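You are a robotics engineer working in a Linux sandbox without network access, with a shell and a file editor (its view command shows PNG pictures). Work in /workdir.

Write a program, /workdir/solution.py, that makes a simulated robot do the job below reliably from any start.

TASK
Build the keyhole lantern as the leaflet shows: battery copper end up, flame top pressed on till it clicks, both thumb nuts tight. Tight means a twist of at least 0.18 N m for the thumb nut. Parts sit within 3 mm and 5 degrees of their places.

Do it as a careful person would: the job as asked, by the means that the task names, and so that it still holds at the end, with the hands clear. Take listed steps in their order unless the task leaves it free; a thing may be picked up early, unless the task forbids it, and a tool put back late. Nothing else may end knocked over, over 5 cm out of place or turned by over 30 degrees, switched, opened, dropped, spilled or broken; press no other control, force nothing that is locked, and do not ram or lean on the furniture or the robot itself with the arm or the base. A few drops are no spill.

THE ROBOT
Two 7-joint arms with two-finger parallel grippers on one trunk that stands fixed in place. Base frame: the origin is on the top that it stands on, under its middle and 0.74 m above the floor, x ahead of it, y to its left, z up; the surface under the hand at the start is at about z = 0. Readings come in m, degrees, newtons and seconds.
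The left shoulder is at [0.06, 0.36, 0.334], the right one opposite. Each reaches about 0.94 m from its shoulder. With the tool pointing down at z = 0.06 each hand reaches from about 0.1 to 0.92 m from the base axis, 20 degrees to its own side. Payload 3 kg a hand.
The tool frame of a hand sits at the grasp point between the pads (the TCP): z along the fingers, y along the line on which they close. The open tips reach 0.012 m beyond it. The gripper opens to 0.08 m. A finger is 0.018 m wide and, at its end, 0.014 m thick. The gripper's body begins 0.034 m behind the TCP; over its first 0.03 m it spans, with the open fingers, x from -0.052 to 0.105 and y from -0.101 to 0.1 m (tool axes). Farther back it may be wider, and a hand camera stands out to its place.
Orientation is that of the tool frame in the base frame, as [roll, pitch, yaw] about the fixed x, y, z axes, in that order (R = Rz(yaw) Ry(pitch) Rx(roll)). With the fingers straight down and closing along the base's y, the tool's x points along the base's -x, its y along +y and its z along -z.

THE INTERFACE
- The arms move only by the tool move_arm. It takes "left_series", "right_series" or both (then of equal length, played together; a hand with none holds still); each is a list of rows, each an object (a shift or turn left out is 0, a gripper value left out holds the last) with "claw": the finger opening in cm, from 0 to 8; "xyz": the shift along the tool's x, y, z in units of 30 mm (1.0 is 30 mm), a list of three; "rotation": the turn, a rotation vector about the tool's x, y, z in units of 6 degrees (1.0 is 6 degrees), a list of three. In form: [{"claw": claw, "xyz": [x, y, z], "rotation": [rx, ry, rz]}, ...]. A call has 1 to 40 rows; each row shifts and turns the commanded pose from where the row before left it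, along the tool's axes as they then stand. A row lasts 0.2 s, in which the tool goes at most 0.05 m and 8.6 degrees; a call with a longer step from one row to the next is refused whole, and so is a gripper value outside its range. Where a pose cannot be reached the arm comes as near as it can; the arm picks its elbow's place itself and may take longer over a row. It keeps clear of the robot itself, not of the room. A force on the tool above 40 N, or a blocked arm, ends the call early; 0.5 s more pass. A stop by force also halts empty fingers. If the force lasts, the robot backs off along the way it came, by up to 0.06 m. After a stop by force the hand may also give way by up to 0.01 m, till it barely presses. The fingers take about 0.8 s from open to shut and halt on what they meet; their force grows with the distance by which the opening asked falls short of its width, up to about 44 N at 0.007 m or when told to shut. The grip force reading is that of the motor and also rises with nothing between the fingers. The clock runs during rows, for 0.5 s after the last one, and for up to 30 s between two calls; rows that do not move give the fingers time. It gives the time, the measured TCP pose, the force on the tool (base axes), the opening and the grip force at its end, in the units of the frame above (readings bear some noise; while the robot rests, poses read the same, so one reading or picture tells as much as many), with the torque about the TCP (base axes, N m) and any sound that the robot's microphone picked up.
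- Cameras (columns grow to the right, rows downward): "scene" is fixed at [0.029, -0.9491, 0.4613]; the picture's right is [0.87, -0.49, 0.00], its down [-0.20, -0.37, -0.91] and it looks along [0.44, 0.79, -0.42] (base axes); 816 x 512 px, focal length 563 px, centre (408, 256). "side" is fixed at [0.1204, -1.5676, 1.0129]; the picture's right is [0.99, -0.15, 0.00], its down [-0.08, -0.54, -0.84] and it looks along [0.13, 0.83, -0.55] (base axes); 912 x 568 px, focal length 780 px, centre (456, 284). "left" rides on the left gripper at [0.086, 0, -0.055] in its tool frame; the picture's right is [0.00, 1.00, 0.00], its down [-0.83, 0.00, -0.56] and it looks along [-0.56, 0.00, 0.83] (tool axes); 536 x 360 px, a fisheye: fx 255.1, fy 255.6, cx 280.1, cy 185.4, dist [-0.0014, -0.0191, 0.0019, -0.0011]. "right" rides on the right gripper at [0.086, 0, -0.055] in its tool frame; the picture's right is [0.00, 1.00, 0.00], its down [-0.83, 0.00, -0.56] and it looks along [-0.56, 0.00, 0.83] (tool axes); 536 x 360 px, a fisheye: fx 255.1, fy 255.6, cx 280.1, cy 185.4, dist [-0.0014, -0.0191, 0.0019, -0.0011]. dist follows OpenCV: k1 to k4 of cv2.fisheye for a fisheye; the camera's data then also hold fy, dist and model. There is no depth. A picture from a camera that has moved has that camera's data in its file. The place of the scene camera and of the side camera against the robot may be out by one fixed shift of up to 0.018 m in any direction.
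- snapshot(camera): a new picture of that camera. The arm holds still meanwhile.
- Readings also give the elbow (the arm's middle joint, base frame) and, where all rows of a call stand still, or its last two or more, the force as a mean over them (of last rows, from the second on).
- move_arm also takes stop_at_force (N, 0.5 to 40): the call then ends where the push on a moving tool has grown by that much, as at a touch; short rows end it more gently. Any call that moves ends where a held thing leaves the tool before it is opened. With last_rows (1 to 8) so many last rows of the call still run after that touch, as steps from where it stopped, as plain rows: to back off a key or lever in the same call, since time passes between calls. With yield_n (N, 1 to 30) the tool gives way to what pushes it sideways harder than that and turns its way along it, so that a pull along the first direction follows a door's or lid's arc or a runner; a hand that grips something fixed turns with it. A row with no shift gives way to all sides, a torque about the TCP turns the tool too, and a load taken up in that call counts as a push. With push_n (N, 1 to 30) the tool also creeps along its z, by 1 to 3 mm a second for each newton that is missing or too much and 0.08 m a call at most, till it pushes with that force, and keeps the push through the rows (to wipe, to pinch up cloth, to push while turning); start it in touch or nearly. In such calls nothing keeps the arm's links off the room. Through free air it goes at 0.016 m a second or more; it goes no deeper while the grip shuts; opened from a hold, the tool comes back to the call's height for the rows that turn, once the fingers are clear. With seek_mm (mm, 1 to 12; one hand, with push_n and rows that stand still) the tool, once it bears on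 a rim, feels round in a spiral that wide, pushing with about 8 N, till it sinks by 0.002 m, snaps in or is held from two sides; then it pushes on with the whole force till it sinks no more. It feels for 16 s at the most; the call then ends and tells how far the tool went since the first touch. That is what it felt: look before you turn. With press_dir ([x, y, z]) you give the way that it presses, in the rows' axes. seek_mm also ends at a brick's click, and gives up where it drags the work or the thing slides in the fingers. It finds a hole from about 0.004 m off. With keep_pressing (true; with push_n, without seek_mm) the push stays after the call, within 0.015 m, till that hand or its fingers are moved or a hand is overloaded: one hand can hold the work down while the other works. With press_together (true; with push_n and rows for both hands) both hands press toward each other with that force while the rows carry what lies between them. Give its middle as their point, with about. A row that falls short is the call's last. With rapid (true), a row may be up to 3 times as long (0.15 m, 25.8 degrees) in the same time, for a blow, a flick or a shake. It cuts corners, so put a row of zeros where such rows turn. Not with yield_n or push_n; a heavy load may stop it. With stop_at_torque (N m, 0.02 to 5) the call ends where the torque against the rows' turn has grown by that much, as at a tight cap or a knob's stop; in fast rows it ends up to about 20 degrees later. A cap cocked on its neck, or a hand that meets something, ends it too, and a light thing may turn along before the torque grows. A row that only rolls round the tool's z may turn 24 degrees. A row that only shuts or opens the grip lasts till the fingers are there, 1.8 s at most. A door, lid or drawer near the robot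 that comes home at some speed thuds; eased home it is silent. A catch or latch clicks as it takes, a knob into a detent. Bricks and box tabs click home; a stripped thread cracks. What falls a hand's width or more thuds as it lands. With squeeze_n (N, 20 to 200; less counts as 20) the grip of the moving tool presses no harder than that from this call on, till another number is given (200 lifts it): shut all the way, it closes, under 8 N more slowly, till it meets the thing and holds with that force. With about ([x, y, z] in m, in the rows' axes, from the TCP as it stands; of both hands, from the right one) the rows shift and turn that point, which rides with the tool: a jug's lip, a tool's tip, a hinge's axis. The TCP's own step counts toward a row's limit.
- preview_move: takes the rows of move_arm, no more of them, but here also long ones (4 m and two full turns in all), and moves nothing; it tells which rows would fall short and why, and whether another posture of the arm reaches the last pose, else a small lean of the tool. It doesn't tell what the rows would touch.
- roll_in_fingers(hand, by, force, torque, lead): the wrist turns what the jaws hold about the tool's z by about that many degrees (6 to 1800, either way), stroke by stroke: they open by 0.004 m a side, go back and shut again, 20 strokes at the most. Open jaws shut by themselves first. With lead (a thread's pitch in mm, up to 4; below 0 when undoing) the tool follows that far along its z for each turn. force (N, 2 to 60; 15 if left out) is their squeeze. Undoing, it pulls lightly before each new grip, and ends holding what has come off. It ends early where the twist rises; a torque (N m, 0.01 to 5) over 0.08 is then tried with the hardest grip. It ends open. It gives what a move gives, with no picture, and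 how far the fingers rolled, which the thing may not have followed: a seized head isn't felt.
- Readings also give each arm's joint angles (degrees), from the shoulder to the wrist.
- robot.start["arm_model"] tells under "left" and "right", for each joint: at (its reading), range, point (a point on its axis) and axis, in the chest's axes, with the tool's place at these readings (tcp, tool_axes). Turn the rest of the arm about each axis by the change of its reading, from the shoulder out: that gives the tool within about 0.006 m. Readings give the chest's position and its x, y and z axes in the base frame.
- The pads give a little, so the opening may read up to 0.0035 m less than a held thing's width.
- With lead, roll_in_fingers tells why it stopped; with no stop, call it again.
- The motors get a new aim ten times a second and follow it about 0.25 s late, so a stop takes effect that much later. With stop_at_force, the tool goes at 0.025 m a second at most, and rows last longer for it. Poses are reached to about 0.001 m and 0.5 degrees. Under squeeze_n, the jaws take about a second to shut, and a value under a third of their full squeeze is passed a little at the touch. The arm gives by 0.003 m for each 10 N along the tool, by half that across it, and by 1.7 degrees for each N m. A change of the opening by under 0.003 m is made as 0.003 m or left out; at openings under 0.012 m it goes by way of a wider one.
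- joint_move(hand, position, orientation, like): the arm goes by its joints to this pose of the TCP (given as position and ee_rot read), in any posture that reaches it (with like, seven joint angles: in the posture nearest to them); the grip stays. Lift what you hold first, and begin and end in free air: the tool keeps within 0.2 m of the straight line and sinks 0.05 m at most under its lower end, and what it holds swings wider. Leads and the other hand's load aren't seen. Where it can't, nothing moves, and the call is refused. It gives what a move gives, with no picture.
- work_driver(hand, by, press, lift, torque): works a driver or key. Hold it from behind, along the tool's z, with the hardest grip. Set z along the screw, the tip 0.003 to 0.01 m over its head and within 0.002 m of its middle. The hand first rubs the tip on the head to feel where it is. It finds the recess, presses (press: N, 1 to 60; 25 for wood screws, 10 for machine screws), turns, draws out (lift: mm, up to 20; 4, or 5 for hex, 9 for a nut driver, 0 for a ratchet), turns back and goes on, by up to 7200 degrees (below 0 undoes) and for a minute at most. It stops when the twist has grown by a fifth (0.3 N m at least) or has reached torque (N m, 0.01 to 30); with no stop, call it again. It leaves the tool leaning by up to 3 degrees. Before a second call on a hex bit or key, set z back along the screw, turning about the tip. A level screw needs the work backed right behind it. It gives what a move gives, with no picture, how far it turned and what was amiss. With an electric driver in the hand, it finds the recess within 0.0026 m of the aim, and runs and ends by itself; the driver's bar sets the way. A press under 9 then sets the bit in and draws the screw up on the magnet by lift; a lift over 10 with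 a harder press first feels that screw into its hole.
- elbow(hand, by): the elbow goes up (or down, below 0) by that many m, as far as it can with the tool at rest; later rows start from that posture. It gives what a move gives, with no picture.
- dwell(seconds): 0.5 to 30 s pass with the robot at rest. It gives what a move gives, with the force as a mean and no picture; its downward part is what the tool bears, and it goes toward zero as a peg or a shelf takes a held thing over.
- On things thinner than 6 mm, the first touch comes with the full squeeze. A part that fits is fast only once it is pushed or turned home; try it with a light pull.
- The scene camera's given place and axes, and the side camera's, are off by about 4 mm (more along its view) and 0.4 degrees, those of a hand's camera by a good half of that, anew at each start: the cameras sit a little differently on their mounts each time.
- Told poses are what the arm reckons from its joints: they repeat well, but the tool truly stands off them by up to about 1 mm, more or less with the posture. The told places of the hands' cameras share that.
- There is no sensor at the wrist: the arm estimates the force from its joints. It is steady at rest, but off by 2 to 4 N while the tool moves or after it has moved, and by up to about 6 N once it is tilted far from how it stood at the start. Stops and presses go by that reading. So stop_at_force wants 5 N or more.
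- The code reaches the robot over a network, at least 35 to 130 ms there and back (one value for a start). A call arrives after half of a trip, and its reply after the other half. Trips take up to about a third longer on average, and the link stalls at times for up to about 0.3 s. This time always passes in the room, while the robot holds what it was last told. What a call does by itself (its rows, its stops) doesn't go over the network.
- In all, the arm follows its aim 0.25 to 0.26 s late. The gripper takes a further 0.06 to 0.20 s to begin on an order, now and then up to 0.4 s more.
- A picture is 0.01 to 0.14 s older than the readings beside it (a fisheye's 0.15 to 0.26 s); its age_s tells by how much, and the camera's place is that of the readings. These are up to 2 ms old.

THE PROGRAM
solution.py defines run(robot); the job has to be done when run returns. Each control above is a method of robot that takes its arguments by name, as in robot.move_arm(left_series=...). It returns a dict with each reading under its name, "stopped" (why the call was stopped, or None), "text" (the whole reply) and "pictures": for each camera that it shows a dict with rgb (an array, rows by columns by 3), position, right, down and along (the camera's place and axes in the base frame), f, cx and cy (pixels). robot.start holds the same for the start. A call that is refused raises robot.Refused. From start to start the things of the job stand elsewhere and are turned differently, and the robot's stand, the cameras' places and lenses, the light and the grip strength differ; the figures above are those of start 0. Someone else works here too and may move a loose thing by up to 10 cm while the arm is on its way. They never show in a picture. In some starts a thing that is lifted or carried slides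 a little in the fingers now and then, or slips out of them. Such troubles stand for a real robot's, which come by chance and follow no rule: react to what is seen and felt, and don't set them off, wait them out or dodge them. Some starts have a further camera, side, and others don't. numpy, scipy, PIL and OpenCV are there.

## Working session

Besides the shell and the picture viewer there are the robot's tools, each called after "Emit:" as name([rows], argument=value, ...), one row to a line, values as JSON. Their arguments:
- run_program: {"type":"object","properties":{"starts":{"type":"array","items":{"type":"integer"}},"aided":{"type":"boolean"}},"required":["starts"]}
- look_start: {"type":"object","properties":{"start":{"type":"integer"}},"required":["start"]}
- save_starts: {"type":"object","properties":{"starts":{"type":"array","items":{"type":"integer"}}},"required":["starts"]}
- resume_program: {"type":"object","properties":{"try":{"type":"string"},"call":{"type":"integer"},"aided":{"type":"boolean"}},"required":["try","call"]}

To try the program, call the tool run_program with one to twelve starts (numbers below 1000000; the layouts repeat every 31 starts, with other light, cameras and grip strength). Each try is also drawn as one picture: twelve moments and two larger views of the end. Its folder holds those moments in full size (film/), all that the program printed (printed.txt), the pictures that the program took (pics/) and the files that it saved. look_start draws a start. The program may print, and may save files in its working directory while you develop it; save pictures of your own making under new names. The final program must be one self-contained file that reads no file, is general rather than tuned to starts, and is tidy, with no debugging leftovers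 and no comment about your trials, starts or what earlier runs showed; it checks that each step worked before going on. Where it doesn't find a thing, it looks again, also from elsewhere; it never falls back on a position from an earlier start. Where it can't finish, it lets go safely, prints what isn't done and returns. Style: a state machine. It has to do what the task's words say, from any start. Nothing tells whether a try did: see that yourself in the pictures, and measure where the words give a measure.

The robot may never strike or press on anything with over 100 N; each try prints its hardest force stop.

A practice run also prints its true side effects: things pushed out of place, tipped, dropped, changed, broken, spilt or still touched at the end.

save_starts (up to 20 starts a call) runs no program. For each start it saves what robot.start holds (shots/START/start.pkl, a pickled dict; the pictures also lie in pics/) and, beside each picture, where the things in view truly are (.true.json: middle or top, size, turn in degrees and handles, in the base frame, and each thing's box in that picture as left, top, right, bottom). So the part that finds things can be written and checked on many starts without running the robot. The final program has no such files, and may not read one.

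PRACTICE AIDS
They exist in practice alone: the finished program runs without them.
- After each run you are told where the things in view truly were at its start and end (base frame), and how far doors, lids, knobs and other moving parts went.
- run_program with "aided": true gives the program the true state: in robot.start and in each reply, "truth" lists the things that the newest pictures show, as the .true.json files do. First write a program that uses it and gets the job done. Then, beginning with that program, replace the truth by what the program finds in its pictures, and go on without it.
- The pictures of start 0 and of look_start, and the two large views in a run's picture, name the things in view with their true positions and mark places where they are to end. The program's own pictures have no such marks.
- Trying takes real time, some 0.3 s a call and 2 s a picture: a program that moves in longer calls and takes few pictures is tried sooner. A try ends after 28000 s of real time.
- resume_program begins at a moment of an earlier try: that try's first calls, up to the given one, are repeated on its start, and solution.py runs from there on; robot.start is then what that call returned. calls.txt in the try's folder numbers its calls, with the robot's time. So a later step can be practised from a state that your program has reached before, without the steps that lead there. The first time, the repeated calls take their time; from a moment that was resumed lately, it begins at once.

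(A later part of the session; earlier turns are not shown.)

```bash
cd /workdir && cat src/70_builder.py | head -520
```

```text
# ---------------------------------------------------------------- the job

LOOKOUTS = ((0.27, 0.50, 20, -30), (0.20, 0.52, 70, -25), (0.40, 0.28, -50, -30), (0.20, 0.14, -20, -30), (0.42, 0.04, -110, -30))
SIDESTEPS = ((0, 0, 0), (0.05, -0.06, 35), (-0.03, 0.06, -35))      # how the lookouts move when a part is not found
FEELERS = ((0, 0), (1.3, 0), (0, 1.3), (-1.3, 0), (0, -1.3))       # millimetres to the side at which a fit is tried again
PATIENCE = 36       # how many plans and setbacks a step may have
PITCH = 1.0         # millimetres that a nut goes down in one turn
TIGHT = 0.2         # N m; a little over what the leaflet asks for
NUT_SQUEEZE = 32    # N; the pads slip on the nut before its thread can come to harm
BRINK = 3 * MM      # how far above its fit a part gets its last look


class State(Enum):
    WITHDRAW = auto()
    SURVEY = auto()
    INSPECT = auto()
    CHOOSE = auto()
    APPROACH = auto()
    GRASP = auto()
    CARRY = auto()
    ALIGN = auto()
    INSERT = auto()
    RETRY = auto()
    PRESS = auto()
    ENGAGE = auto()
    TUG = auto()
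    REVISIT = auto()
    SCREW = auto()
    TIGHTEN = auto()
    RELEASE = auto()
    SETTLE = auto()
    TAMP = auto()
    CHECK = auto()
    RECOVER = auto()
    FINISH = auto()
    END = auto()


class Builder:
    """The state machine: each state is the method of its name, and returns the next state."""

    def __init__(self, robot):
        self.link = Link(robot)
        self.arms = [Arm(self.link, side) for side in ('left', 'right')]
        self.world = World()
        self.planner = Planner(self.world, self.arms)
        self.steps = leaflet_steps()
        self.plan = None
        self.visit = None       # the way down that the working hand is on
        self.views = []
        self.offset = np.eye(4)     # how the hand stands against the lantern, compared with its readings
        self.fastened = set()       # the steps whose parts have clicked or are tight
        self.attempts = Counter()
        self.vain_surveys = 0       # since a part was last taken up

    @property
    def step(self):
        """The first step whose part is not in its place; after these, a nut that is yet to be tightened."""
        slack = min(filter(self.is_slack, reversed(self.steps)), key=self.attempts.__getitem__, default=None)
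        return next((step for step in self.steps if step not in self.world.built), slack)

    def run(self, state=State.WITHDRAW):
        while state is not State.END:
            dbg(state.name, self.plan.part.kind.name if self.plan else '')
            try:
                state = getattr(self, state.name.lower())()
            except Trouble as trouble:
                dbg('TROUBLE', trouble)
                print(f'{state.name.lower()}: {trouble}')
                self.attempts[self.step] += 1
                state = State.RECOVER if self.attempts[self.step] < PATIENCE + 4 else State.END
        undone = [step.name for step in self.steps if step not in self.world.built or self.is_slack(step)]
        print('Not done: ' + ', '.join(undone) if undone else 'The lantern is built.')

    def is_slack(self, step):
        return step.kind in (FLAME, NUT) and step not in self.fastened

    # ------------------------------------------------------------ moving about

    def room(self, arm):
        other = next(other for other in self.arms if other is not arm)
        return Room(self.world, arm, other, other.joints)

    def travel(self, arm, target, posture, load=NO_LOAD):
        legs = self.room(arm).route(arm.joints, posture, np.vstack([hand_shape(round(arm.opening, 2)).hull, load]))
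        for leg in legs[:-1]:
            arm.swing(arm.chain.tools(leg)[0], leg)
        arm.swing(target, posture)

    def arrive(self, arm, visit, load=NO_LOAD):
        """Goes to the visit's gate, and tells whether the arm can go on from there."""
        self.park(other for other in self.arms if other is not arm)
        try:
            self.travel(arm, visit.gate, visit.posture, load)
            if arm.can_play(visit.stages[1:]):
                self.visit = visit
                return True
        except Refusal as refusal:
            dbg('   refused', refusal)
        dbg('   barred')
        arm.barred.append(visit.tool)
        return False

    def leave(self):
        """Takes the working hand back up through the gate that it came by."""
        if self.visit:
            arm, knee, gate = self.plan.arm, self.visit.knee, self.visit.gate
            arm.move(raised(arm.aim, max(knee[2, 3] - arm.aim[2, 3], 0)), raised(gate, max(CRUISE + 0.02 - gate[2, 3], 0)))
            self.visit = None

    def park(self, arms):
        for arm in arms:
            if distance(arm.tool, arm.berth) > 0.01:
                self.travel(arm, arm.berth, arm.berth_posture)

    # ------------------------------------------------------------ looking

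    def withdraw(self):
        """Draws both hands up and away from the wall, which they may start close to."""
        for arm in self.arms:
            inward = (arm.chain.shoulder - arm.aim[:3, 3])[:2]
            back = unit(inward) * np.clip(np.linalg.norm(inward) - 0.36, 0.0, 0.3)
            arm.move(shift(*back / 3, 0.38 - arm.aim[2, 3]) @ arm.aim, shift(*back, 0.42 - arm.aim[2, 3]) @ arm.aim)
        return State.SURVEY

    def survey(self):
        views, lookouts = [], np.add(LOOKOUTS, [*SIDESTEPS[self.vain_surveys % len(SIDESTEPS)], 0])
        for arm in self.arms:
            self.park(other for other in self.arms if other is not arm)
            tools = np.array([shift(x, y * arm.outward, 0.41) @ hand_down(yaw * arm.outward, pitch) @ inverse(LENS)
                              for x, y, yaw, pitch in lookouts])
            postures, reached = arm.chain.postures(tools)
            usable = reached & (self.room(arm).wide_gaps(postures, tools, hand_shape(OPEN).hull) > 0.03)
            dbg('lookouts', usable)
            own = []
            arm.grip(OPEN)
            for tool, posture in zip(tools[usable], postures[usable]):
                self.travel(arm, tool, posture)
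                own.append(arm.look())
            if not self.world.base:
                arm.camera.align(own)
                arm.camera.balance(own)
            views += own
        self.world.take_stock(views, self.step)
        self.vain_surveys += 1
        dbg('stock', [(thing.kind.name, show(thing.pose)) for thing in self.world.things[1:]])
        dbg('mounts', [tw(arm.camera.mount) for arm in self.arms])
        return State.CHOOSE

    def inspect(self):
        """Takes a close look at a place where the survey had only an inkling of the step's part."""
        world, step = self.world, self.step
        part = world.hunches[step.kind].pop(0)
        wanted = part in world.loose or world.missing(part.kind) and world.is_free(part)
        plan = self.plan = self.planner.inspection(part, step) if wanted else None
        if plan and self.arrive(plan.arm, plan.place):
            plan.arm.move(plan.place.knee, plan.place.tool, opening=OPEN)
            score = world.examine(part, [plan.arm.look()])
            dbg('   inspected', round(score, 2), show(part.pose), truth_of(part))
            if score < World.SURE:
                world.loose.remove(part)
            self.leave()
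        return State.CHOOSE

    # ------------------------------------------------------------ taking a part up

    def choose(self):
        step, world = self.step, self.world
        if step is None or self.attempts[step] >= PATIENCE:
            return State.FINISH
        for part in world.loose:
            if world.sits(part, step) and not self.is_slack(step):
                world.loose.remove(part)
                world.built[step] = part
                return State.CHOOSE
        if world.hunches.get(step.kind):
            return State.INSPECT
        self.attempts[step] += step not in world.built
        self.plan = self.planner.next_plan(step) if world.base else None
        if self.plan is None:
            for arm in self.arms:
                arm.barred.clear()
            raise Trouble(f'no way found to bring the {step.name}')
        dbg('plan', self.plan.goal.name, self.plan.arm.side, show((self.plan.pick or self.plan.place).tool), round(self.plan.cost, 1))
        return State.REVISIT if step in world.built else State.APPROACH

    def approach(self):
        plan, arm, part = self.plan, self.plan.arm, self.plan.part
        expected = part.pose = plan.pick.tool @ inverse(plan.reach)
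        arm.grip(plan.opening(6))
        if not self.arrive(arm, plan.pick):
            return State.CHOOSE
        arm.move(plan.pick.knee, raised(plan.pick.tool, 0.05))
        self.views = [arm.look()]
        self.locate(self.world.examine)
        if angle_between(expected, part.pose) < 12:
            return State.GRASP
        self.leave()
        return State.CHOOSE

    def locate(self, fitting):
        part, before = self.plan.part, self.plan.part.pose
        score = fitting(part, self.views)
        dbg('   located', tw(inverse(before) @ part.pose), round(score, 2), truth_of(part))
        if score < 0.25:
            raise Trouble(f'the {part.kind.name} is not where it was')

    def grasp(self):
        plan, arm, part = self.plan, self.plan.arm, self.plan.part
        arm.move(raised(part.pose @ plan.reach, 0.045))
        for height in (8 * MM, 0.0):
            if arm.feel(raised(part.pose @ plan.reach, height)) and distance(arm.tool, part.pose @ plan.reach) > 2 * MM:
                arm.barred.append(plan.pick.tool)
                raise Trouble(f'the hand met something on its way to the {part.kind.name}')
            if height:
                self.views.append(arm.look())
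                self.locate(self.world.refit)
        arm.grip(0)
        dbg('   width', arm.opening, arm.reading('finger_force'), arm.reading('ft_force'))
        if not self.holding():
            raise Trouble(f'the fingers did not close on the {part.kind.name}')
        miss = twist_between(np.eye(4), inverse(arm.tool) @ part.pose @ plan.reach)
        plan.grip = nudged(np.eye(4), miss * [1, 0, 1, 0, 1, 0]) @ plan.grip
        if self.world.is_racked(part.pose) and lean(part.pose) > 2:
            # Drawn out aslant, it would jam in its slot and lift the rack.
            part.pose = shift(*part.pose[:3, 3]) @ turn('z', heading(part.pose[:3, 0]))
            arm.feel(part.pose @ inverse(plan.grip), 15)
        plan.origin, self.vain_surveys = part.pose, 0
        self.world.loose.remove(part)
        dbg('   gripped', np.round(miss * [1000, 1000, 1000, 57, 57, 57], 2), probe(self))
        self.leave()
        return State.CARRY

    # ------------------------------------------------------------ bringing it to its seat

    def carry(self):
        plan, arm = self.plan, self.plan.arm
        plan.place = placing(self.room(arm), plan)
        dbg('   place', show(plan.place.tool), round(plan.place.cost, 1))
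        if plan.place.cost > LIMIT:
            raise Trouble(f'no way to put the {plan.part.kind.name} down')
        if not self.arrive(arm, plan.place, transform(plan.grip, plan.part.kind.shape.hull)):
            return State.CARRY
        self.offset = np.eye(4)
        self.world.tried.add(plan.goal)
        return State.ALIGN

    def tool_at(self, height, yaw=0.0):
        """The tool pose that holds the part this high above its seat, and turned by the yaw."""
        plan = self.plan
        seat = self.world.seat(plan.goal) if plan.goal in self.steps else plan.seat
        twin = min(plan.goal.poses(seat), key=lambda twin: angle_between(twin, plan.place.tool @ plan.grip))
        return inverse(self.offset) @ raised(twin, height) @ turn('z', yaw) @ inverse(plan.grip)

    def holding(self):
        """Whether the fingers are shut on something as wide as the part."""
        arm, (least, most) = self.plan.arm, self.plan.widths
        return arm.reading('finger_force') > 8 and least - 3.5 < arm.opening / MM < most + 1.5

    def sight(self):
        """Measures how the part lies in the fingers and where the hand stands against the lantern."""
        plan, arm, part, world = self.plan, self.plan.arm, self.plan.part, self.world
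        view = arm.look()
        if not self.holding():
            raise Trouble(f'the {part.kind.name} has slipped out of the fingers')
        plan.grip = seen_grip(part.shape, plan.grip, view, world.things)
        part.pose = view.tool @ plan.grip
        dbg('   sighted', truth_of(part))
        if plan.goal.depth:
            self.register(view, [*world.things, part], [world.built[guide] for guide in plan.goal.guides])

    def register(self, view, scene, loose):
        unknowns = [Unknown(view, 'drift', spread(1.0, 0.1)), *(resting(thing, spread((0.4, 0.4, 0.2), (0.2, 0.2, 0.5))) for thing in loose)]
        told = view.pose
        fit(self.world.lantern if self.plan.goal in self.steps else self.world.loose, [view], scene, unknowns, (4, 3, 2))
        self.offset = view.pose @ inverse(told)
        dbg('   drift', np.round((self.offset @ view.tool - view.tool)[:3, 3] * 1000, 2), tw(view.drift)[3:], [np.round(u.twist * [1000, 1000, 1000, 57, 57, 57], 1) for u in unknowns[1:]])

    def align(self):
        plan, arm, goal = self.plan, self.plan.arm, self.plan.goal
        depth = goal.depth * MM
        arm.move(plan.place.knee, self.tool_at(depth + goal.hover * MM) @ shift(-goal.aside * MM))
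        self.sight()
        arm.move(self.tool_at(depth + goal.hover * MM))
        if not depth:
            return State.INSERT
        met = arm.feel(self.tool_at(depth + 3 * BRINK))
        if not met and not goal.aside:
            self.sight()
        if met or arm.feel(self.tool_at(depth + BRINK)):
            raise Trouble(f'the {plan.part.kind.name} met something above its seat')
        return State.ENGAGE if goal.twist else State.INSERT

    def height_left(self):
        return self.plan.arm.tool[2, 3] - self.tool_at(0.0)[2, 3]

    def insert(self):
        arm, goal = self.plan.arm, self.plan.goal
        self.link.sounds = ''
        short = goal.short(self.tool_at(0.0))
        arm.feel(self.tool_at(short or -2 * MM), 8, 2 * MM if goal.depth < 30 else 4 * MM)
        dbg('   inserted', self.plan.misses, round(self.height_left() * 1000, 1), round(short * 1000, 1), tw(inverse(self.tool_at(0.0)) @ arm.tool), probe(self))
        if self.height_left() > short + goal.slack * MM:
            return State.RETRY
        return State.PRESS if goal.kind is FLAME and goal in self.steps else State.RELEASE

    def retry(self):
        """Lifts a part that has missed its fit, sights it anew and tries a little to one side."""
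        plan, arm, depth = self.plan, self.plan.arm, self.plan.goal.depth * MM
        if plan.misses == len(FEELERS):
            raise Trouble(f'the {plan.goal.name} does not go in')
        arm.move(raised(arm.aim, depth + 4 * BRINK - self.height_left()), self.tool_at(depth + 4 * BRINK))
        self.sight()
        self.offset = self.offset @ shift(*np.multiply(FEELERS[plan.misses], MM))
        plan.misses += 1
        arm.feel(self.tool_at(depth + BRINK))
        return State.ENGAGE if plan.goal.twist else State.INSERT

    def press(self):
        arm = self.plan.arm
        for push in (24, 30, 30):
            arm.play([arm.aim] * 10, push_n=push, press_dir=(arm.aim[:3, :3].T @ -UP).tolist())
            dbg('   pressed', push, round(self.height_left() * 1000, 1), arm.reading('ft_force'), self.link.sounds)
            arm.aim = arm.tool
            if 'snap' in self.link.sounds or 'click' in self.link.sounds:
                self.fastened.add(self.plan.goal)
                return State.RELEASE
        raise Trouble('the flame top does not click')

    def engage(self):
        """Sets the nut on the tip of its rod and starts it."""
        plan, arm, goal = self.plan, self.plan.arm, self.plan.goal
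        height = (goal.depth - 1.2) * MM
        arm.feel(self.tool_at(height), 12, 0.7 * MM)
        dbg('   set on', round(self.height_left() * 1000, 2), arm.reading('ft_force'), probe(self))
        if self.height_left() > (goal.depth + goal.slack) * MM:
            return State.RETRY
        plan.threaded = True
        arm.move(*(self.tool_at(height, yaw) for yaw in np.linspace(0, -goal.twist, 9)[1:]))
        return State.TUG

    def tug(self):
        """Tries the nut with a light pull before letting go: if it has caught the thread, it does not rise on its rod."""
        plan, arm, goal = self.plan, self.plan.arm, self.plan.goal
        rest = raised(arm.aim, MM)
        arm.move(self.tool_at((goal.depth + 3.5) * MM, -goal.twist))
        self.sight()
        dbg('   tugged', round(self.height_left() * 1000, 2), round((arm.tool - arm.aim)[2, 3] * 1000, 2), arm.reading('ft_force'))
        if self.height_left() > (goal.depth + 2.2) * MM:
            plan.threaded = False
            return State.RETRY
        arm.move(rest)
        arm.grip(plan.opening(2.5))
        self.register(arm.look(), [*self.world.things, plan.part], [])
        plan.grip, plan.misses, plan.thread = NUT.plain_grip, 0, goal.depth
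        return State.SCREW

    def revisit(self):
        """Brings the empty hand down round a nut that is on its rod."""
        plan, arm = self.plan, self.plan.arm
        if not self.arrive(arm, plan.place):
            return State.CHOOSE
        self.offset = np.eye(4)
        arm.move(plan.place.knee, self.tool_at(0.035), opening=plan.opening(4))
        self.register(arm.look(), self.world.things, [])
        if arm.feel(self.tool_at(plan.goal.short(self.tool_at(0.0)))):
            raise Trouble(f'the hand met something on its way to the {plan.goal.name}')
        plan.thread = PITCH
        return State.SCREW

    def surround(self, roll):
        """Puts the open fingers round the nut on its rod, rolled by so many degrees."""
        plan, arm = self.plan, self.plan.arm
        target = self.tool_at(max((plan.thread - 1) * MM, plan.goal.short(self.tool_at(0.0))), -roll)
        if distance(arm.tool, target) > 0.8 * MM or angle_between(arm.tool, target) > 2:
            arm.aim = arm.tool
            arm.move(target, opening=plan.opening(2.5))

    def screw(self):
        """Runs the nut down its rod, in strokes short enough to keep off the handle.

        Till the other nut is on, it stays a turn short of the handle, or it would lever the roof up.
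        After that it gets a turn to spare, in which the pads slip.
        """
        plan, arm, goal, built = self.plan, self.plan.arm, self.plan.goal, self.world.built
        alone = any(step not in built for step in self.steps if step is not goal)
        stroke = 2 * goal.twist
        while plan.thread > PITCH * (1.1 if alone else -0.9):
            self.surround(-goal.twist)
            arm.roll(stroke, 0, squeeze_n=NUT_SQUEEZE)
            dbg('   stroke', round(plan.thread, 2), arm.reading('ft_torque'), arm.reading('ft_force'), arm.reading('finger_force'), tw(inverse(arm.aim) @ arm.tool)[5])
            if not self.holding():
                built.pop(goal, None)
                raise Trouble(f'the {goal.name} has left its rod')
            built[goal], plan.part.pose = plan.part, self.world.seat(goal)
            arm.roll(-stroke, plan.opening(2.5), squeeze_n=200)
            dbg('   back', arm.reading('ft_torque'), tw(inverse(arm.aim) @ arm.tool)[5])
            plan.thread -= PITCH * stroke / 360
        return State.RELEASE if alone else State.TIGHTEN

    def tighten(self):
        """Tries the nut with the twist that it has to bear. If it gives, it gets another turn."""
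        plan, arm = self.plan, self.plan.arm
        self.surround(-25)
        if arm.wrench(50, NUT_SQUEEZE, TIGHT, PITCH):
            dbg('   tight', plan.misses, probe(self))
            self.fastened.add(plan.goal)
            return State.RELEASE
        if plan.misses == 3:
            arm.barred.append(plan.place.tool)
            raise Trouble(f'the {plan.goal.name} does not get tight')
        plan.thread, plan.misses = 0.0, plan.misses + 1
        return State.SCREW

    def release(self):
        plan, arm = self.plan, self.plan.arm
        plan.seat = self.offset @ self.tool_at(0.0) @ plan.grip
        arm.grip(plan.opening(4), squeeze_n=200)
        if plan.goal in self.steps:
            arm.move(raised(arm.aim, 0.045))
            return State.CHECK
        arm.move(*glide(arm.aim, arm.aim @ shift(z=-0.03), 6 * MM), raised(arm.aim @ shift(z=-0.03), 0.02))
        return State.SETTLE

    def settle(self):
        """Sees how a part that was left on the bench has come to rest."""
        plan, part = self.plan, self.plan.part
        part.pose, self.views = plan.seat, [plan.arm.look()]
        self.locate(self.world.examine)
        self.leave()
        return State.SURVEY if plan.returning else State.CHOOSE

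    def seen_pose(self):
        """Where the part that was let go is seen, at its seat or near it; None if it is not there."""
        plan, kind, view, world = self.plan, self.plan.part.kind, self.plan.arm.look(), copy(self.world)
        world.built = {step: part for step, part in world.built.items() if part is not plan.part}
        plan.part.pose = plan.seat
        self.register(view, [*world.things, plan.part], [])
        part, score = world.best_of(kind, [plan.seat], [view], spread(1, (0.4, 0.4, 1)))
        if score < World.PLAIN:
            poses = [raised(where, up * MM) for up in range(0, 33, 4) for where in [plan.seat, *leanings(plan.seat)[::5]]]
            other, better = world.best_of(kind, poses, [view], LEANING)
            dbg('   else', round(score, 2), round(better, 2), other and tw(inverse(plan.seat) @ other.pose))
            if better > max(score + 0.15, World.SURE):
                part, score = other, better
        if part and abs((part.pose - plan.seat)[2, 3]) < 1.5 * MM:
            part = world.best_of(kind, [plan.seat], [view], spread((1, 1, 0.03), (0.2, 0.2, 1)))[0] or part
        dbg('   checked', part and tw(inverse(plan.seat) @ part.pose), round(score, 2), part and truth_of(part))
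        return part.pose if score > 0.25 else None

    def check(self):
        """Sees that the part sits in its seat. If it stands too high, it gets tamped or screwed down once more."""
        plan, goal, world, where = self.plan, self.plan.goal, self.world, self.seen_pose()
        if where is None:
            raise Trouble(f'the {plan.part.kind.name} is not seen where it was put')
        plan.part.pose = where
        aside, above = np.linalg.norm((where - plan.seat)[:2, 3]), (where - plan.seat)[2, 3]
        if max(aside, above) < SNUG:
            world.built[goal] = plan.part
        elif aside < SNUG and not plan.mended and (goal.twist or plan.part.shape.crown):
            plan.mended, plan.thread = True, min(above / MM, goal.depth)
            return State.SCREW if goal.twist else State.TAMP
        elif goal in world.built:
            self.fastened.discard(goal)
            raise Trouble(f'the {goal.name} has not gone down its rod')
        else:
            world.loose.append(plan.part)
            raise Trouble(f'the {goal.name} does not sit in its place')
        self.leave()
        return State.CHOOSE

    def tamp(self):
        """Pushes the part home with shut fingers, a little to the inside so as to keep off the rods."""
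        plan, arm, part = self.plan, self.plan.arm, self.plan.part
        top = transform(inverse(self.offset) @ plan.seat, UP * part.shape.crown)
        inward = 0.1 * (self.world.base.pose[:3, 3] - top)[:2]
        tool = shift(*inward) @ shift(*top) @ hand_down(heading(-arm.aim[:3, 0])) @ shift(z=-12 * MM)
        lookout = arm.aim
        arm.move(raised(tool, 0.04))
        arm.grip(0)
        arm.feel(raised(tool, -6 * MM), 18, 2 * MM)
        dbg('   tamped', arm.opening, round((arm.tool - tool)[2, 3] * 1000, 1))
        arm.move(raised(tool, 0.04), lookout)
        arm.grip(plan.opening(4))
        return State.CHECK

    def recover(self):
        """Gets the hand clear. A part that it still holds goes back to where it came from."""
        plan = self.plan
        if plan and plan.origin is not None and not plan.threaded and self.holding():
            if not plan.returning:
                kind, plan.seat, plan.misses, plan.returning = plan.part.kind, plan.origin, 0, True
                racked = self.world.is_racked(plan.origin)
                plan.goal = Step(kind.name, kind, None, RACK_DEPTH * racked, slack=6 if racked else 15)
                self.leave()
                return State.CARRY
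            plan.arm.feel(raised(plan.arm.aim, -tip_height(plan.arm.aim)))
        if plan:
            plan.arm.grip(max(plan.arm.opening, plan.opening(4)), squeeze_n=200)
            self.leave()
        self.plan = None
        hopeful = self.attempts[self.step] < PATIENCE and self.vain_surveys < 2 * len(SIDESTEPS)
        return State.SURVEY if hopeful else State.FINISH

    def finish(self):
        self.park(self.arms)
        return State.END


def run(robot):
    Builder(robot).run()
```

```bash
cd /workdir && kill 9957; cat src/10_geometry.py src/20_shapes.py src/25_kit.py
```

```text
"""Builds the keyhole lantern with two arms, guided by the hand cameras and by touch.

Lengths are in metres, angles in degrees, and poses are 4 x 4 matrices in the base frame.
"""
import itertools
from collections import Counter
from copy import copy
from dataclasses import dataclass, field, replace
from enum import Enum, auto
from functools import cache, cached_property, reduce

import cv2
import numpy as np
from scipy import ndimage
from scipy.spatial import cKDTree
from scipy.spatial.transform import Rotation

MM = 0.001
UP = np.array([0.0, 0.0, 1.0])


# ---------------------------------------------------------------- poses

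def pose(position=(0, 0, 0), rotation=None):
    matrix = np.eye(4)
    matrix[:3, 3] = position
    if rotation is not None:
        matrix[:3, :3] = rotation
    return matrix


def shift(x=0.0, y=0.0, z=0.0):
    return pose((x, y, z))


def turn(axis, degrees):
    return pose(rotation=Rotation.from_euler(axis, degrees, degrees=True).as_matrix())


def inverse(matrix):
    return pose(-matrix[:3, :3].T @ matrix[:3, 3], matrix[:3, :3].T)


def transform(matrix, points):
    return np.asarray(points) @ matrix[:3, :3].T + matrix[:3, 3]


def rotation_vector(rotation):
    return Rotation.from_matrix(rotation[:3, :3]).as_rotvec()


def nudged(matrix, twist):
    """The pose shifted by twist[:3] and turned by twist[3:] (radians), both in its own axes."""
    return matrix @ pose(twist[:3], Rotation.from_rotvec(twist[3:]).as_matrix())


def twist_between(first, second):
    step = inverse(first) @ second
    return np.concatenate([step[:3, 3], rotation_vector(step)])


def mean_pose(poses):
    return nudged(poses[0], np.mean([twist_between(poses[0], other) for other in poses], axis=0))


def distance(first, second):
    return float(np.linalg.norm(first[:3, 3] - second[:3, 3]))


def angle_between(first, second):
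    return float(np.degrees(np.linalg.norm(rotation_vector(first[:3, :3].T @ second[:3, :3]))))


def heading(vector):
    return float(np.degrees(np.arctan2(vector[1], vector[0])))


def lean(matrix):
    """The angle of the pose's z from the upright."""
    return float(np.degrees(np.arccos(np.clip(matrix[2, 2], -1, 1))))


def raised(matrix, height):
    return shift(z=height) @ matrix


def wrap(degrees):
    return (degrees + 180.0) % 360.0 - 180.0


def unit(vectors):
    return vectors / (np.linalg.norm(vectors, axis=-1, keepdims=True) + 1e-12)


def hand_down(yaw, pitch=0.0):
    """Fingers down, camera facing the heading yaw; pitch swings the fingers that way."""
    return turn('z', yaw) @ turn('y', 180.0 - pitch)


# ---------------------------------------------------------------- solids

@dataclass
class Solid:
    """A box, or a cylinder about z with a bore of some radius, set square in the frame of its shape."""
    centre: np.ndarray
    half: np.ndarray
    round: bool = False
    bore: float = 0.0
    colour: str = None

    def gap(self, points):
        """Signed distance of the points from the solid."""
        x, y, z = np.abs(points - self.centre).T
        if self.round:
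            radius = np.hypot(x, y)
            beyond = [np.maximum(radius - self.half[0], self.bore - radius if self.bore else -np.inf), z - self.half[2]]
        else:
            beyond = [x - self.half[0], y - self.half[1], z - self.half[2]]
        return np.sqrt(sum(np.maximum(way, 0) ** 2 for way in beyond)) + np.minimum(reduce(np.maximum, beyond), 0)

    def blocks(self, eye, points, grown):
        """Which of the points the solid hides from the eye."""
        origin, rays, half = eye - self.centre, points - eye, self.half + grown
        rays = np.where(np.abs(rays) < 1e-9, 1e-9, rays)
        middles, spans = (-origin / rays).T, np.abs(half / rays).T
        enter, leave = reduce(np.maximum, middles - spans), reduce(np.minimum, middles + spans)
        if self.round:
            square = (rays[:, :2] ** 2).sum(axis=1)
            middle = -(rays[:, :2] @ origin[:2]) / square
            chord = middle ** 2 - (origin[:2] @ origin[:2] - half[0] ** 2) / square
            reach = np.sqrt(np.maximum(chord, 0))
            enter, leave = np.maximum(enter, middle - reach), np.minimum(leave, middle + reach)
        enter, leave = np.maximum(enter, 0), np.minimum(leave, 1)
        if self.bore:
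            widest = np.max([np.hypot(*(origin + rays * share[:, None])[:, :2].T) for share in (enter, leave)], axis=0)
            return (enter < leave) & (widest > self.bore - grown)
        return enter < leave

    def skin(self, spacing, inset=0.0):
        """Points spread over the solid's faces, keeping the inset from their borders."""
        def row(half):
            half = max(half - inset, 0.0)
            return np.linspace(-half, half, int(np.ceil(2 * half / spacing)) + 1)

        def ring(radius, heights):
            angles = np.linspace(0, 2 * np.pi, 4 + int(2 * np.pi * radius / spacing), endpoint=False)
            return [(radius * np.cos(angle), radius * np.sin(angle), z) for angle in angles for z in heights]

        if self.round:
            radius, height = self.half[1:]
            points = [point for wall in {radius, self.bore or radius} for point in ring(wall, row(height))]
            for across in row((radius - self.bore) / 2):
                points += ring((radius + self.bore) / 2 + across, (-height, height))
        else:
            points = [point for face in range(3) for point in itertools.product(
                *((-half, half) if axis == face else row(half) for axis, half in enumerate(self.half)))]
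        return np.unique(np.round(points, 6), axis=0) + self.centre


def box(x, y, z, colour=None):
    """A box from three extents in millimetres: a pair of limits, or a width about zero."""
    limits = np.array([v if np.ndim(v) else (-v / 2, v / 2) for v in (x, y, z)], float) * MM
    return Solid(limits.mean(axis=1), np.abs(limits[:, 1] - limits[:, 0]) / 2, colour=colour)


def drum(diameter, z, colour=None, x=0.0, y=0.0, bore=0.0):
    """An upright cylinder, in millimetres."""
    return Solid(np.array([x, y, sum(z) / 2]) * MM,
                 np.array([diameter, diameter, abs(z[1] - z[0])]) * MM / 2, True, bore * MM / 2, colour)


def line(start, end, count):
    """Points between start and end, each with the line's direction."""
    points = start + np.outer((np.arange(count) + 1) / (count + 1), end - start)
    return np.hstack([points, np.tile(unit(end - start), (count, 1))])


class Shape:
    """A rigid thing: solids that take up room, and edges that show in a picture (millimetres)."""

    def __init__(self, *solids):
        self.solids = list(solids)
        self.edges = np.zeros((0, 6))
        self.barrels = []

    def path(self, corners, closed=False):
        corners = np.array(corners, float) * MM
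        ends = np.roll(corners, -1, axis=0) if closed else corners[1:]
        for start, end in zip(corners, ends):
            length = np.linalg.norm(end - start)
            self.edges = np.vstack([self.edges, line(start, end, int(np.ceil(length / (2.5 * MM + length / 60))))])
        return self

    def rectangle(self, width, depth, z, x=0.0, y=0.0):
        return self.path([(x + i * width / 2, y + j * depth / 2, z)
                          for i, j in ((1, 1), (-1, 1), (-1, -1), (1, -1))], closed=True)

    def circle(self, diameter, z, x=0.0, y=0.0):
        angles = np.linspace(0, 2 * np.pi, 12 + int(diameter * 0.77), endpoint=False)
        radial = np.stack([np.cos(angles), np.sin(angles), 0 * angles], axis=1)
        points = (np.array([x, y, z]) + radial * diameter / 2) * MM
        self.edges = np.vstack([self.edges, np.hstack([points, np.cross(UP, radial)])])
        return self

    def barrel(self, diameter, z, x=0.0, y=0.0):
        """A round wall, or with two diameters a cone, whose outline depends on where it is seen from."""
        self.barrels.append((np.ones(2) * diameter * MM / 2, np.multiply(z, MM), np.array([x, y, 0]) * MM))
        return self

    def outline(self, eye):
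        """Edge points with their tangents, as seen from the eye."""
        parts = [self.edges]
        for radii, heights, centre in self.barrels:
            towards = (eye - centre)[:2]
            radius_at_eye = radii[0] + (radii[1] - radii[0]) * (eye[2] - heights[0]) / (heights[1] - heights[0])
            apart = np.arccos(np.clip(radius_at_eye / np.linalg.norm(towards), -1, 1))
            count = 2 + int((heights[1] - heights[0]) / (3.8 * MM))
            for angle in np.arctan2(towards[1], towards[0]) + np.array([-apart, apart]):
                low, high = centre + np.outer(radii, [np.cos(angle), np.sin(angle), 0]) + np.outer(heights, UP)
                parts.append(line(low, high, count))
        return np.vstack(parts)

    def gap(self, points):
        return np.min([solid.gap(points) for solid in self.solids], axis=0)

    @cached_property
    def bounds(self):
        low = np.min([solid.centre - solid.half for solid in self.solids], axis=0)
        high = np.max([solid.centre + solid.half for solid in self.solids], axis=0)
        return Solid((low + high) / 2, (high - low) / 2)

    @cached_property
    def crown(self):
        """The height of its top in the middle."""
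        heights = np.arange(0, 0.2, 0.1 * MM)
        return heights[self.gap(np.outer(heights, UP)) <= 0].max(initial=0.0)

    @cached_property
    def skin(self):
        return np.vstack([solid.skin(max(4 * MM, solid.half.max() / 16)) for solid in self.solids])

    @cached_property
    def hull(self):
        """Fewer points on the skin, enough to keep clear of large things."""
        return np.vstack([solid.skin(60 * MM) for solid in self.solids])

    @cached_property
    def core(self):
        """Points a little way under the skin."""
        return np.vstack([replace(solid, half=np.maximum(solid.half - 1.5 * MM, 0), bore=solid.bore and solid.bore + 1.5 * MM)
                          .skin(self.bounds.half.max() / 4) for solid in self.solids])

    @cached_property
    def paint(self):
        """Points on the outside whose colour is known, and the name of each one's colour."""
        spacing = max(3 * MM, np.ptp(self.skin, axis=0).max() / 16)
        patches = [(solid.skin(spacing, 2.5 * MM), solid.colour) for solid in self.solids if solid.colour]
        return (np.vstack([np.zeros((0, 3)), *(points for points, _ in patches)]),
                np.array([name for points, name in patches for _ in points]))


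@dataclass(eq=False)
class Thing:
    shape: Shape
    pose: np.ndarray
    kind: 'Kind' = None

    @property
    def fallen(self):
        return lean(self.pose) > 20

    def hides(self, eye, points, grown):
        local = inverse(self.pose)
        eye, points = transform(local, eye), transform(local, points)
        hidden = self.shape.bounds.blocks(eye, points, grown)
        if hidden.any():
            hidden[hidden] = np.any([solid.blocks(eye, points[hidden], grown) for solid in self.shape.solids], axis=0)
        return hidden

    def points(self):
        return transform(self.pose, self.shape.skin)

    def gap(self, points):
        return self.shape.gap(transform(inverse(self.pose), points))


# ---------------------------------------------------------------- the hand and the kit

OPEN = 0.08
LENS_CIRCLE = 1.04
FINGER_SOLIDS = 8
SIDES = (-1, 1)


@cache
def jaws_shape(opening):
    """The fingers and the palm, which are all that a hand's camera sees of its own hand."""
    inner = opening / MM / 2
    sections = ((18, 0, 14.5, (-7, 12)), (20, 4, 18, (-11.5, -7)), (20, 5, 21, (-16, -11.5)), (21, 8, 26.5, (-34, -16)))
    fingers = [box(width, (side * (inner + near), side * (inner + far)), z)
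               for side in (-1, 1) for width, near, far, z in sections]
    shape = Shape(*fingers, box(48, 204, (-62, -34)))
    lines = ((9, (1, 9.25), (14.1, 9.25)), (9, (9.2, -3), (9.2, 8)), (9, (14.1, -3), (14.1, 8)),
             (10.5, (13.7, -6), (25.05, -22.7)), (10.5, (25.05, -23), (25.05, -29)))
    for side, (x, *ends) in itertools.product(SIDES, lines):
        shape.path([(x, side * (inner + y), z) for y, z in ends])
    return shape


@cache
def hand_shape(opening):
    camera = [box((28, 78), 14, (-102, -66)), box((74, 113), 32, (-86, -57)), box((86, 105), 32, (-57, -49))]
    return Shape(*jaws_shape(opening).solids, *camera, box(62, 204, (-122, -62)), box((-53, -28), 32, (-84, -46)),
                 drum(92, (-290, -105)), box(56, 184, (-158, -112)))


def tip_height(tool):
    return transform(tool, [(side * 9 * MM, 0, 12 * MM) for side in SIDES])[:, 2].min()


DECK, ROD_X, ROD_TOP, SOCKET = 22.0, 78.0, 178.0, 47.0


def stand_shape():
    """The column between the arms, and the arms' feet."""
    column = [drum(100, (0, 46)), box(50, 50, (46, 90)), box((-90, 77), 52, (88, 115)), box((-30, 48), 32, (115, 170)),
              box((-75, 15), 32, (170, 260)), box((-135, -25), 32, (260, 400))]
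    feet = [solid for y in (-360, 360) for solid in (
        drum(140, (0, 80), x=60, y=y), drum(122, (80, 300), x=60, y=y), box((-95, 50), (y - 95, y + 95), (0, 100)))]
    return Shape(*column, *feet)


def bench_shape():
    """The wall and the bench top, about the middle of the leaflet's lower edge."""
    shape = Shape(box((194, 400), 3000, (-100, 1500)))
    shape.path([(0, -210.5, 1), (0, 210.5, 1), (147, 210.5, 266.5), (147, -210.5, 266.5)], closed=True)
    for side in SIDES:
        shape.path([(194, side * 280, 0), (194, side * 560, 0)]).path([(-250, side * 638, 0), (100, side * 638, 0)])
    return shape


def base_shape():
    rods = [drum(5.5, (DECK, ROD_TOP), x=side * ROD_X) for side in SIDES]
    cleats = [box((i * 62, i * 108), (j * 38, j * 83), (0, 10)) for i in SIDES for j in SIDES]
    shape = Shape(box(190, 140, (0, DECK), 'red wood'), *rods, *cleats).rectangle(190, 140, DECK).circle(60.5, DECK)
    for side in SIDES:
        shape.barrel(5.5, (DECK, 150), x=side * ROD_X).barrel(6, (162, ROD_TOP), x=side * ROD_X)
        shape.circle(6, ROD_TOP - 0.5, x=side * ROD_X)
        for end in SIDES:
            shape.rectangle(18.6, 18.6, DECK, side * SOCKET, end * SOCKET)
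    return shape


def dish_shape():
    shape = Shape(drum(59, (0, 4), 'steel'), drum(59, (4, 9.9), 'steel', bore=37), drum(59, (9.9, 15), bore=53))
    for diameter, z in ((59, 0.5), (59, 15), (55, 15), (52.8, 9.9), (38.6, 9.9), (36.6, 4)):
        shape.circle(diameter, z)
    return shape.barrel(59, (0, 15))


def body_shape():
    shape = Shape(drum(36, (0, 4), 'wax'), drum(36, (4, 41.6), 'wax', bore=15))
    return shape.circle(36.2, 0.5).circle(36.3, 41.6).circle(16.8, 41.6).barrel(36.2, (0, 42))


def battery_shape():
    shape = Shape(drum(14, (0, 33.5), 'black'), drum(14, (33.5, 48.6), 'copper'), drum(5, (48.6, 50.4)))
    return shape.circle(14, 0.3).circle(14, 33.6).circle(14, 48.6).circle(5.1, 50.4).barrel(14, (0, 49))


def flame_shape():
    shape = Shape(drum(36, (0, 14), 'wax', bore=15), drum(36, (14, 20), 'wax'), drum(5, (20, 34), 'amber'), drum(2, (34, 40)))
    shape.circle(36.2, 0.3).circle(15, 0).circle(36.3, 19.8).barrel(36.2, (0, 19))
    return shape.barrel((6.7, 10.8), (21.5, 25.6)).barrel((10.8, 8.5), (25.6, 32)).barrel((8.5, 2.7), (32, 39.5))


def tube_shape():
    shape = Shape(drum(51.2, (0, 97.7), 'amber', bore=45)).barrel(51.3, (0, 98))
    return shape.circle(51.3, 0.3).circle(45, 0).circle(51.3, 97.7).circle(45, 97.7)


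def post_shape():
    """Its grooves face +x and +y, and a tenon takes up its lowest 14 mm."""
    face, wall, bottom, length = 11.8, 4.3, 6.9, (14, 144.2)
    section = [(-face, -face), (face, -face), (face, -wall), (bottom, -wall), (bottom, wall), (face, wall),
               (face, face), (wall, face), (wall, bottom), (-wall, bottom), (-wall, face), (-face, face)]
    blocks = (((-face, bottom),) * 2, ((0, face), (-face, -wall)), ((-face, -wall), (0, face)), ((wall, face),) * 2)
    shape = Shape(*(box(x, y, length, 'dark wood') for x, y in blocks), box(18, 18, (0, 14)))
    for z in length:
        shape.path([(x, y, z) for x, y in section], closed=True)
    for x, y in section:
        if max(abs(x), abs(y)) == face:
            shape.path([(x, y, z) for z in length])
    return shape


def panel_shape():
    half = [(39.2, 2), (39.2, 128.1), (32.1, 128.1), (21.1, 118.1)]
    profile = half + [(-x, z) for x, z in reversed(half)]
    shape = Shape(box(78.4, 7.4, (0, 36), 'pale wood'), box(78.4, 7.4, (90, 118), 'pale wood'), box(78.4, 7.4, (36, 90)),
                  *(box((side * 32, side * 39.2), 7.4, (118, 128)) for side in SIDES))
    for side in SIDES:
        shape.path([(x, side * 3.7, z) for x, z in profile], closed=True)
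    for x, z in profile:
        shape.path([(x, -3.7, z), (x, 0, z), (x, 3.7, z)])
    return shape


def roof_shape():
    shape = Shape(box(189.8, 139.2, (0, 12.4), 'red wood'), box(44, 44, (12, 26)), box(38, 38, (26, 29)))
    shape.rectangle(189.8, 139.2, 0).rectangle(189.8, 139.2, 12.4).rectangle(44, 44, 12.4).rectangle(44, 44, 26)
    return shape.circle(7, 12.4, x=-ROD_X).circle(7, 12.4, x=ROD_X)


def handle_shape():
    foot, toe = 7.5, 91.4
    shape = Shape(box(80, 22, (42, 52.3), 'tan wood'), box(74, 16, (52, 54))).rectangle(80.4, 21.8, 52.3)
    for side in SIDES:
        shape.solids += [box((side * 30.3, side * toe), 22, (0, foot), 'tan wood'), box((side * 30.3, side * 40), 22, (foot, 42))]
        shape.circle(7.6, foot, x=side * 78.4).path([(-30, side * 11, 42), (30, side * 11, 42)])
        for z in (0, foot):
            shape.path([(side * 40, -11, z), (side * toe, -11, z), (side * toe, 11, z), (side * 40, 11, z)])
        for z in (foot, 41.7):
            shape.path([(side * 40, -11, z), (side * 40, 11, z)])
        for x, y in itertools.product((side * 30.3, side * 40), (-11, 11)):
            shape.path([(x, y, foot), (x, y, 42)])
    return shape


def nut_shape():
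    shape = Shape(drum(15.3, (0, 7), bore=6), drum(25.5, (7, 16.3), 'brass', bore=6)).barrel(25.85, (7, 16)).barrel(15.5, (0, 7))
    return shape.circle(23.8, 17.1).circle(6.1, 17.1).circle(25.6, 7).circle(15.5, 0).circle(6.1, 0)


def rack_shape():
    return Shape(box(220, 160, (0, 25.6), 'grey wood')).rectangle(220, 160, 25.6).rectangle(220, 160, 0)


def tray_shape():
    shape = Shape(box(160, 104, (0, 3), 'red'))
    for side in SIDES:
        shape.solids += [box(177, (side * 54, side * 60.5), (3, 30)), box((side * 82, side * 88.5), 121, (3, 30))]
        shape.path([(-70, side * 60.5, 30), (70, side * 60.5, 30)]).path([(side * 88.5, -45, 30), (side * 88.5, 45, 30)])
    return shape


def block_shape():
    return Shape(box(40, 40, (0, 20), 'grey wood')).rectangle(40, 40, 20).rectangle(40, 40, 0).circle(14.5, 20)


@dataclass(frozen=True)
class Hold:
    """Where the fingers can take a part (millimetres)."""
    width: float                # between the pads
    heights: tuple              # of the grasp point on the part, the best first
    facings: tuple = (0,)       # headings of the hand on the part, apart from its symmetry
    rolls: tuple = (0,)         # turns of the hand against the part, which follows as the fingers close
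    axis: str = 'x'             # the tool's axis for those turns
    aside: float = 0.0          # how far the grasp point is from the part's middle
    clearance: float = 1.5      # how far the fingertips stay above what the part lies on

    def tool(self, height, facing, pitch):
        """The tool's pose in the part's frame."""
        return shift(self.aside * MM, 0, height * MM) @ hand_down(facing, pitch)

    def plain(self, pitch=0):
        return self.tool(self.heights[0], self.facings[0], pitch)


@dataclass(frozen=True, eq=False)
class Kind:
    """A sort of thing, with the ways to hold it and the ways in which it may lie."""
    name: str
    shape: Shape
    holds: tuple = ()           # the first for when it is upright, the last for when it has fallen over
    symmetry: int = 0           # like looks in one turn about its upright; 0 if round
    count: int = 1
    leans: tuple = ()           # the leans at which it may lie when it has fallen over
    sway: float = 0.0           # how far off a stance it may be let go, and yet settle in it
    stands: bool = True         # whether it can be stood on the bench, or only in the rack
    top: float = 0.0            # millimetres up to its flat top, where a fallen part may come to lie

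    @property
    def plain_grip(self):
        return inverse(self.holds[0].plain())

    def twins(self, where):
        """The poses in which it looks and fits as in the given one."""
        return [where @ turn('z', yaw) for yaw in np.arange(0, 360, 360 / (self.symmetry or 48))]

    def tipped(self, leans):
        """The turns that tip it by each of the leans, onto each of its sides."""
        facings = sorted({facing % (360 / (self.symmetry or 1)) for hold in self.holds[-1:] for facing in hold.facings})
        return [turn('y', angle) @ turn('z', -facing) for angle in leans for facing in facings]

    @property
    def stances(self):
        return [np.eye(4), *self.tipped(self.leans)]

    def middle(self, where):
        """The middle of what shows best of it."""
        heights = self.shape.paint[0][:, 2]
        return transform(where, UP * (heights.min() + heights.max()) / 2)

    def lying(self, stance):
        """The pose in which it touches the bench in that stance, with its middle over the origin."""
        return shift(*-self.middle(stance)[:2], -transform(stance, self.shape.skin)[:, 2].min()) @ stance

    def yaws(self, stance, step):
        """The headings at which it looks different in that stance."""
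        return np.arange(0, 360 if 1 < lean(stance) < 179 else 360 / self.symmetry if self.symmetry else 1, step)


ALL_SIDES = (0, 90, 180, 270)
BENCH = Kind('bench', bench_shape(), symmetry=1)
BASE = Kind('base', base_shape(), symmetry=2, top=DECK)
RACK = Kind('rack', rack_shape(), symmetry=2, top=25.6)
TRAY = Kind('tray', tray_shape(), symmetry=2, top=3)
BLOCK = Kind('block', block_shape(), symmetry=4)
DISH = Kind('dish', dish_shape(), (Hold(59, (17.5,)),), leans=(90, 180), sway=15)
BODY = Kind('candle body', body_shape(), (Hold(36, (32, 38, 21)),), leans=(90, 180), sway=15)
BATTERY = Kind('battery', battery_shape(), (Hold(14, (46, 52, 36)),), leans=(90,))
FLAME = Kind('flame top', flame_shape(), (Hold(36, (16,)),), leans=(90, 130), sway=15)
TUBE = Kind('amber tube', tube_shape(), (Hold(51, (84, 92)),), leans=(90,))
POST = Kind('post', post_shape(), (Hold(24, (130, 141), ALL_SIDES), Hold(24, (130, 100, 70, 40), ALL_SIDES)),
            symmetry=1, count=4, leans=(90, 79, 101))
PANEL = Kind('panel', panel_shape(), (Hold(8, (116,)), Hold(78.4, (110, 90), (90,))),
             symmetry=2, count=4, leans=(90, 79, 101), stands=False)
ROOF = Kind('roof', roof_shape(), (Hold(44, (26.5,), (90,)),), symmetry=2, top=12.4)
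HANDLE = Kind('handle', handle_shape(), (Hold(22, (48, 53), rolls=(0, -7, 7, -14, 14)),
                                         Hold(10, (25,), (90, 270), (0, -20, 20), 'z', aside=35, clearance=7.5)),
              symmetry=2, leans=(90,), sway=15)
NUT = Kind('thumb nut', nut_shape(), (Hold(26, (15,)),), count=2, leans=(90, 180, 54), sway=15)

LOOSE_KINDS = (ROOF, TRAY, HANDLE, TUBE, POST, PANEL, DISH, BLOCK, BODY, FLAME, NUT, BATTERY)
RACK_DEPTH = 18
RACK_SLOTS = ([(POST, shift(x * MM, y * MM, 12 * MM)) for x in (-24, -84) for y in (-40, 40)]
              + [(PANEL, shift(55 * MM, y * MM, 8 * MM)) for y in (-63, -21, 21, 63)])


@dataclass(frozen=True, eq=False)
class Step:
    """One line of the leaflet: a part and its seat on the base (millimetres)."""
    name: str
    kind: Kind
    place: tuple
    depth: float                # how far it slides, from where it has to fit down to its seat
    yaw: float = 0.0
    guides: tuple = ()          # the steps whose parts take it
    hover: float = 22.0         # the height over that fit from which it is lined up
    aside: float = 0.0          # how far back it is held for a look at the seat that it would hide
    floor: float = 0.0          # how low the fingertips may go; the part slides the rest of the way
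    slack: float = 2.0          # how far above its seat it may stop and yet be in
    twist: float = 0.0          # how far the hand can turn to either side to screw it down
    stances: tuple = ()         # the poses on the seat in which it may be let go, if it need not fit
    bearings: tuple = ()        # where its top had best point if it is left lying

    @property
    def seat(self):
        return shift(*np.multiply(self.place, MM)) @ turn('z', self.yaw)

    def poses(self, seat):
        """The poses in which its part may be let go at the seat."""
        return seat @ np.array(self.stances or self.kind.twins(np.eye(4)))

    def drawback(self, where):
        """What it will cost to go on with a part that is let go in this pose."""
        astray = 30 < lean(where) < 150 and all(abs(wrap(heading(where[:3, 2]) - bearing)) > 12 for bearing in self.bearings)
        return trouble_left(where) + 10 * astray

    def short(self, tool):
        """How far the hand has to stay above the pose that would seat the part."""
        return max(self.floor * MM - tip_height(tool), 0.0)


def trouble_left(where):
    """What it will cost to stand a part up that lies so."""
    return np.interp(lean(where), (0, 20, 30, 120, 150), (0, 2, 13, 20, 40))


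def leaflet_steps():
    dish = Step('dish', DISH, (0, 0, 18), 4)
    body = Step('candle body', BODY, (0, 0, 22), 6, guides=(dish,))
    battery = Step('battery', BATTERY, (0, 0, 26), 38, guides=(body,), floor=66, slack=12)
    flame = Step('flame top', FLAME, (0, 0, 64), 13, guides=(body,), slack=6)
    tube = Step('amber tube', TUBE, (0, 0, 28), 5, guides=(dish,), hover=85)
    corners = [(-1, -1), (1, -1), (1, 1), (-1, 1)]
    posts = [Step(f'post {n + 1}', POST, (i * SOCKET, j * SOCKET, DECK - 14), 14, 90 * n, slack=6)
             for n, (i, j) in enumerate(corners)]
    panels = [Step(f'panel {n + 1}', PANEL, (*np.add(first.place, second.place)[:2] / 2, DECK), 130, 90 * n,
                   guides=(first, second), hover=18, floor=157 if n % 2 else 129, slack=15)
              for n, (first, second) in enumerate(zip(posts, posts[1:] + posts[:1]))]
    roof = Step('roof', ROOF, (0, 0, 152), ROD_TOP - 152, aside=75, slack=6)
    handle = Step('handle', HANDLE, (0, 0, 164), ROD_TOP - 164)
    nuts = [Step(f'thumb nut {n + 1}', NUT, (side * ROD_X, 0, 172), ROD_TOP - 172, 90 - 90 * side, floor=178, slack=1.3, twist=50)
            for n, side in enumerate(SIDES)]
    return [dish, body, battery, flame, tube, *posts, *panels, roof, handle, *nuts]
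```

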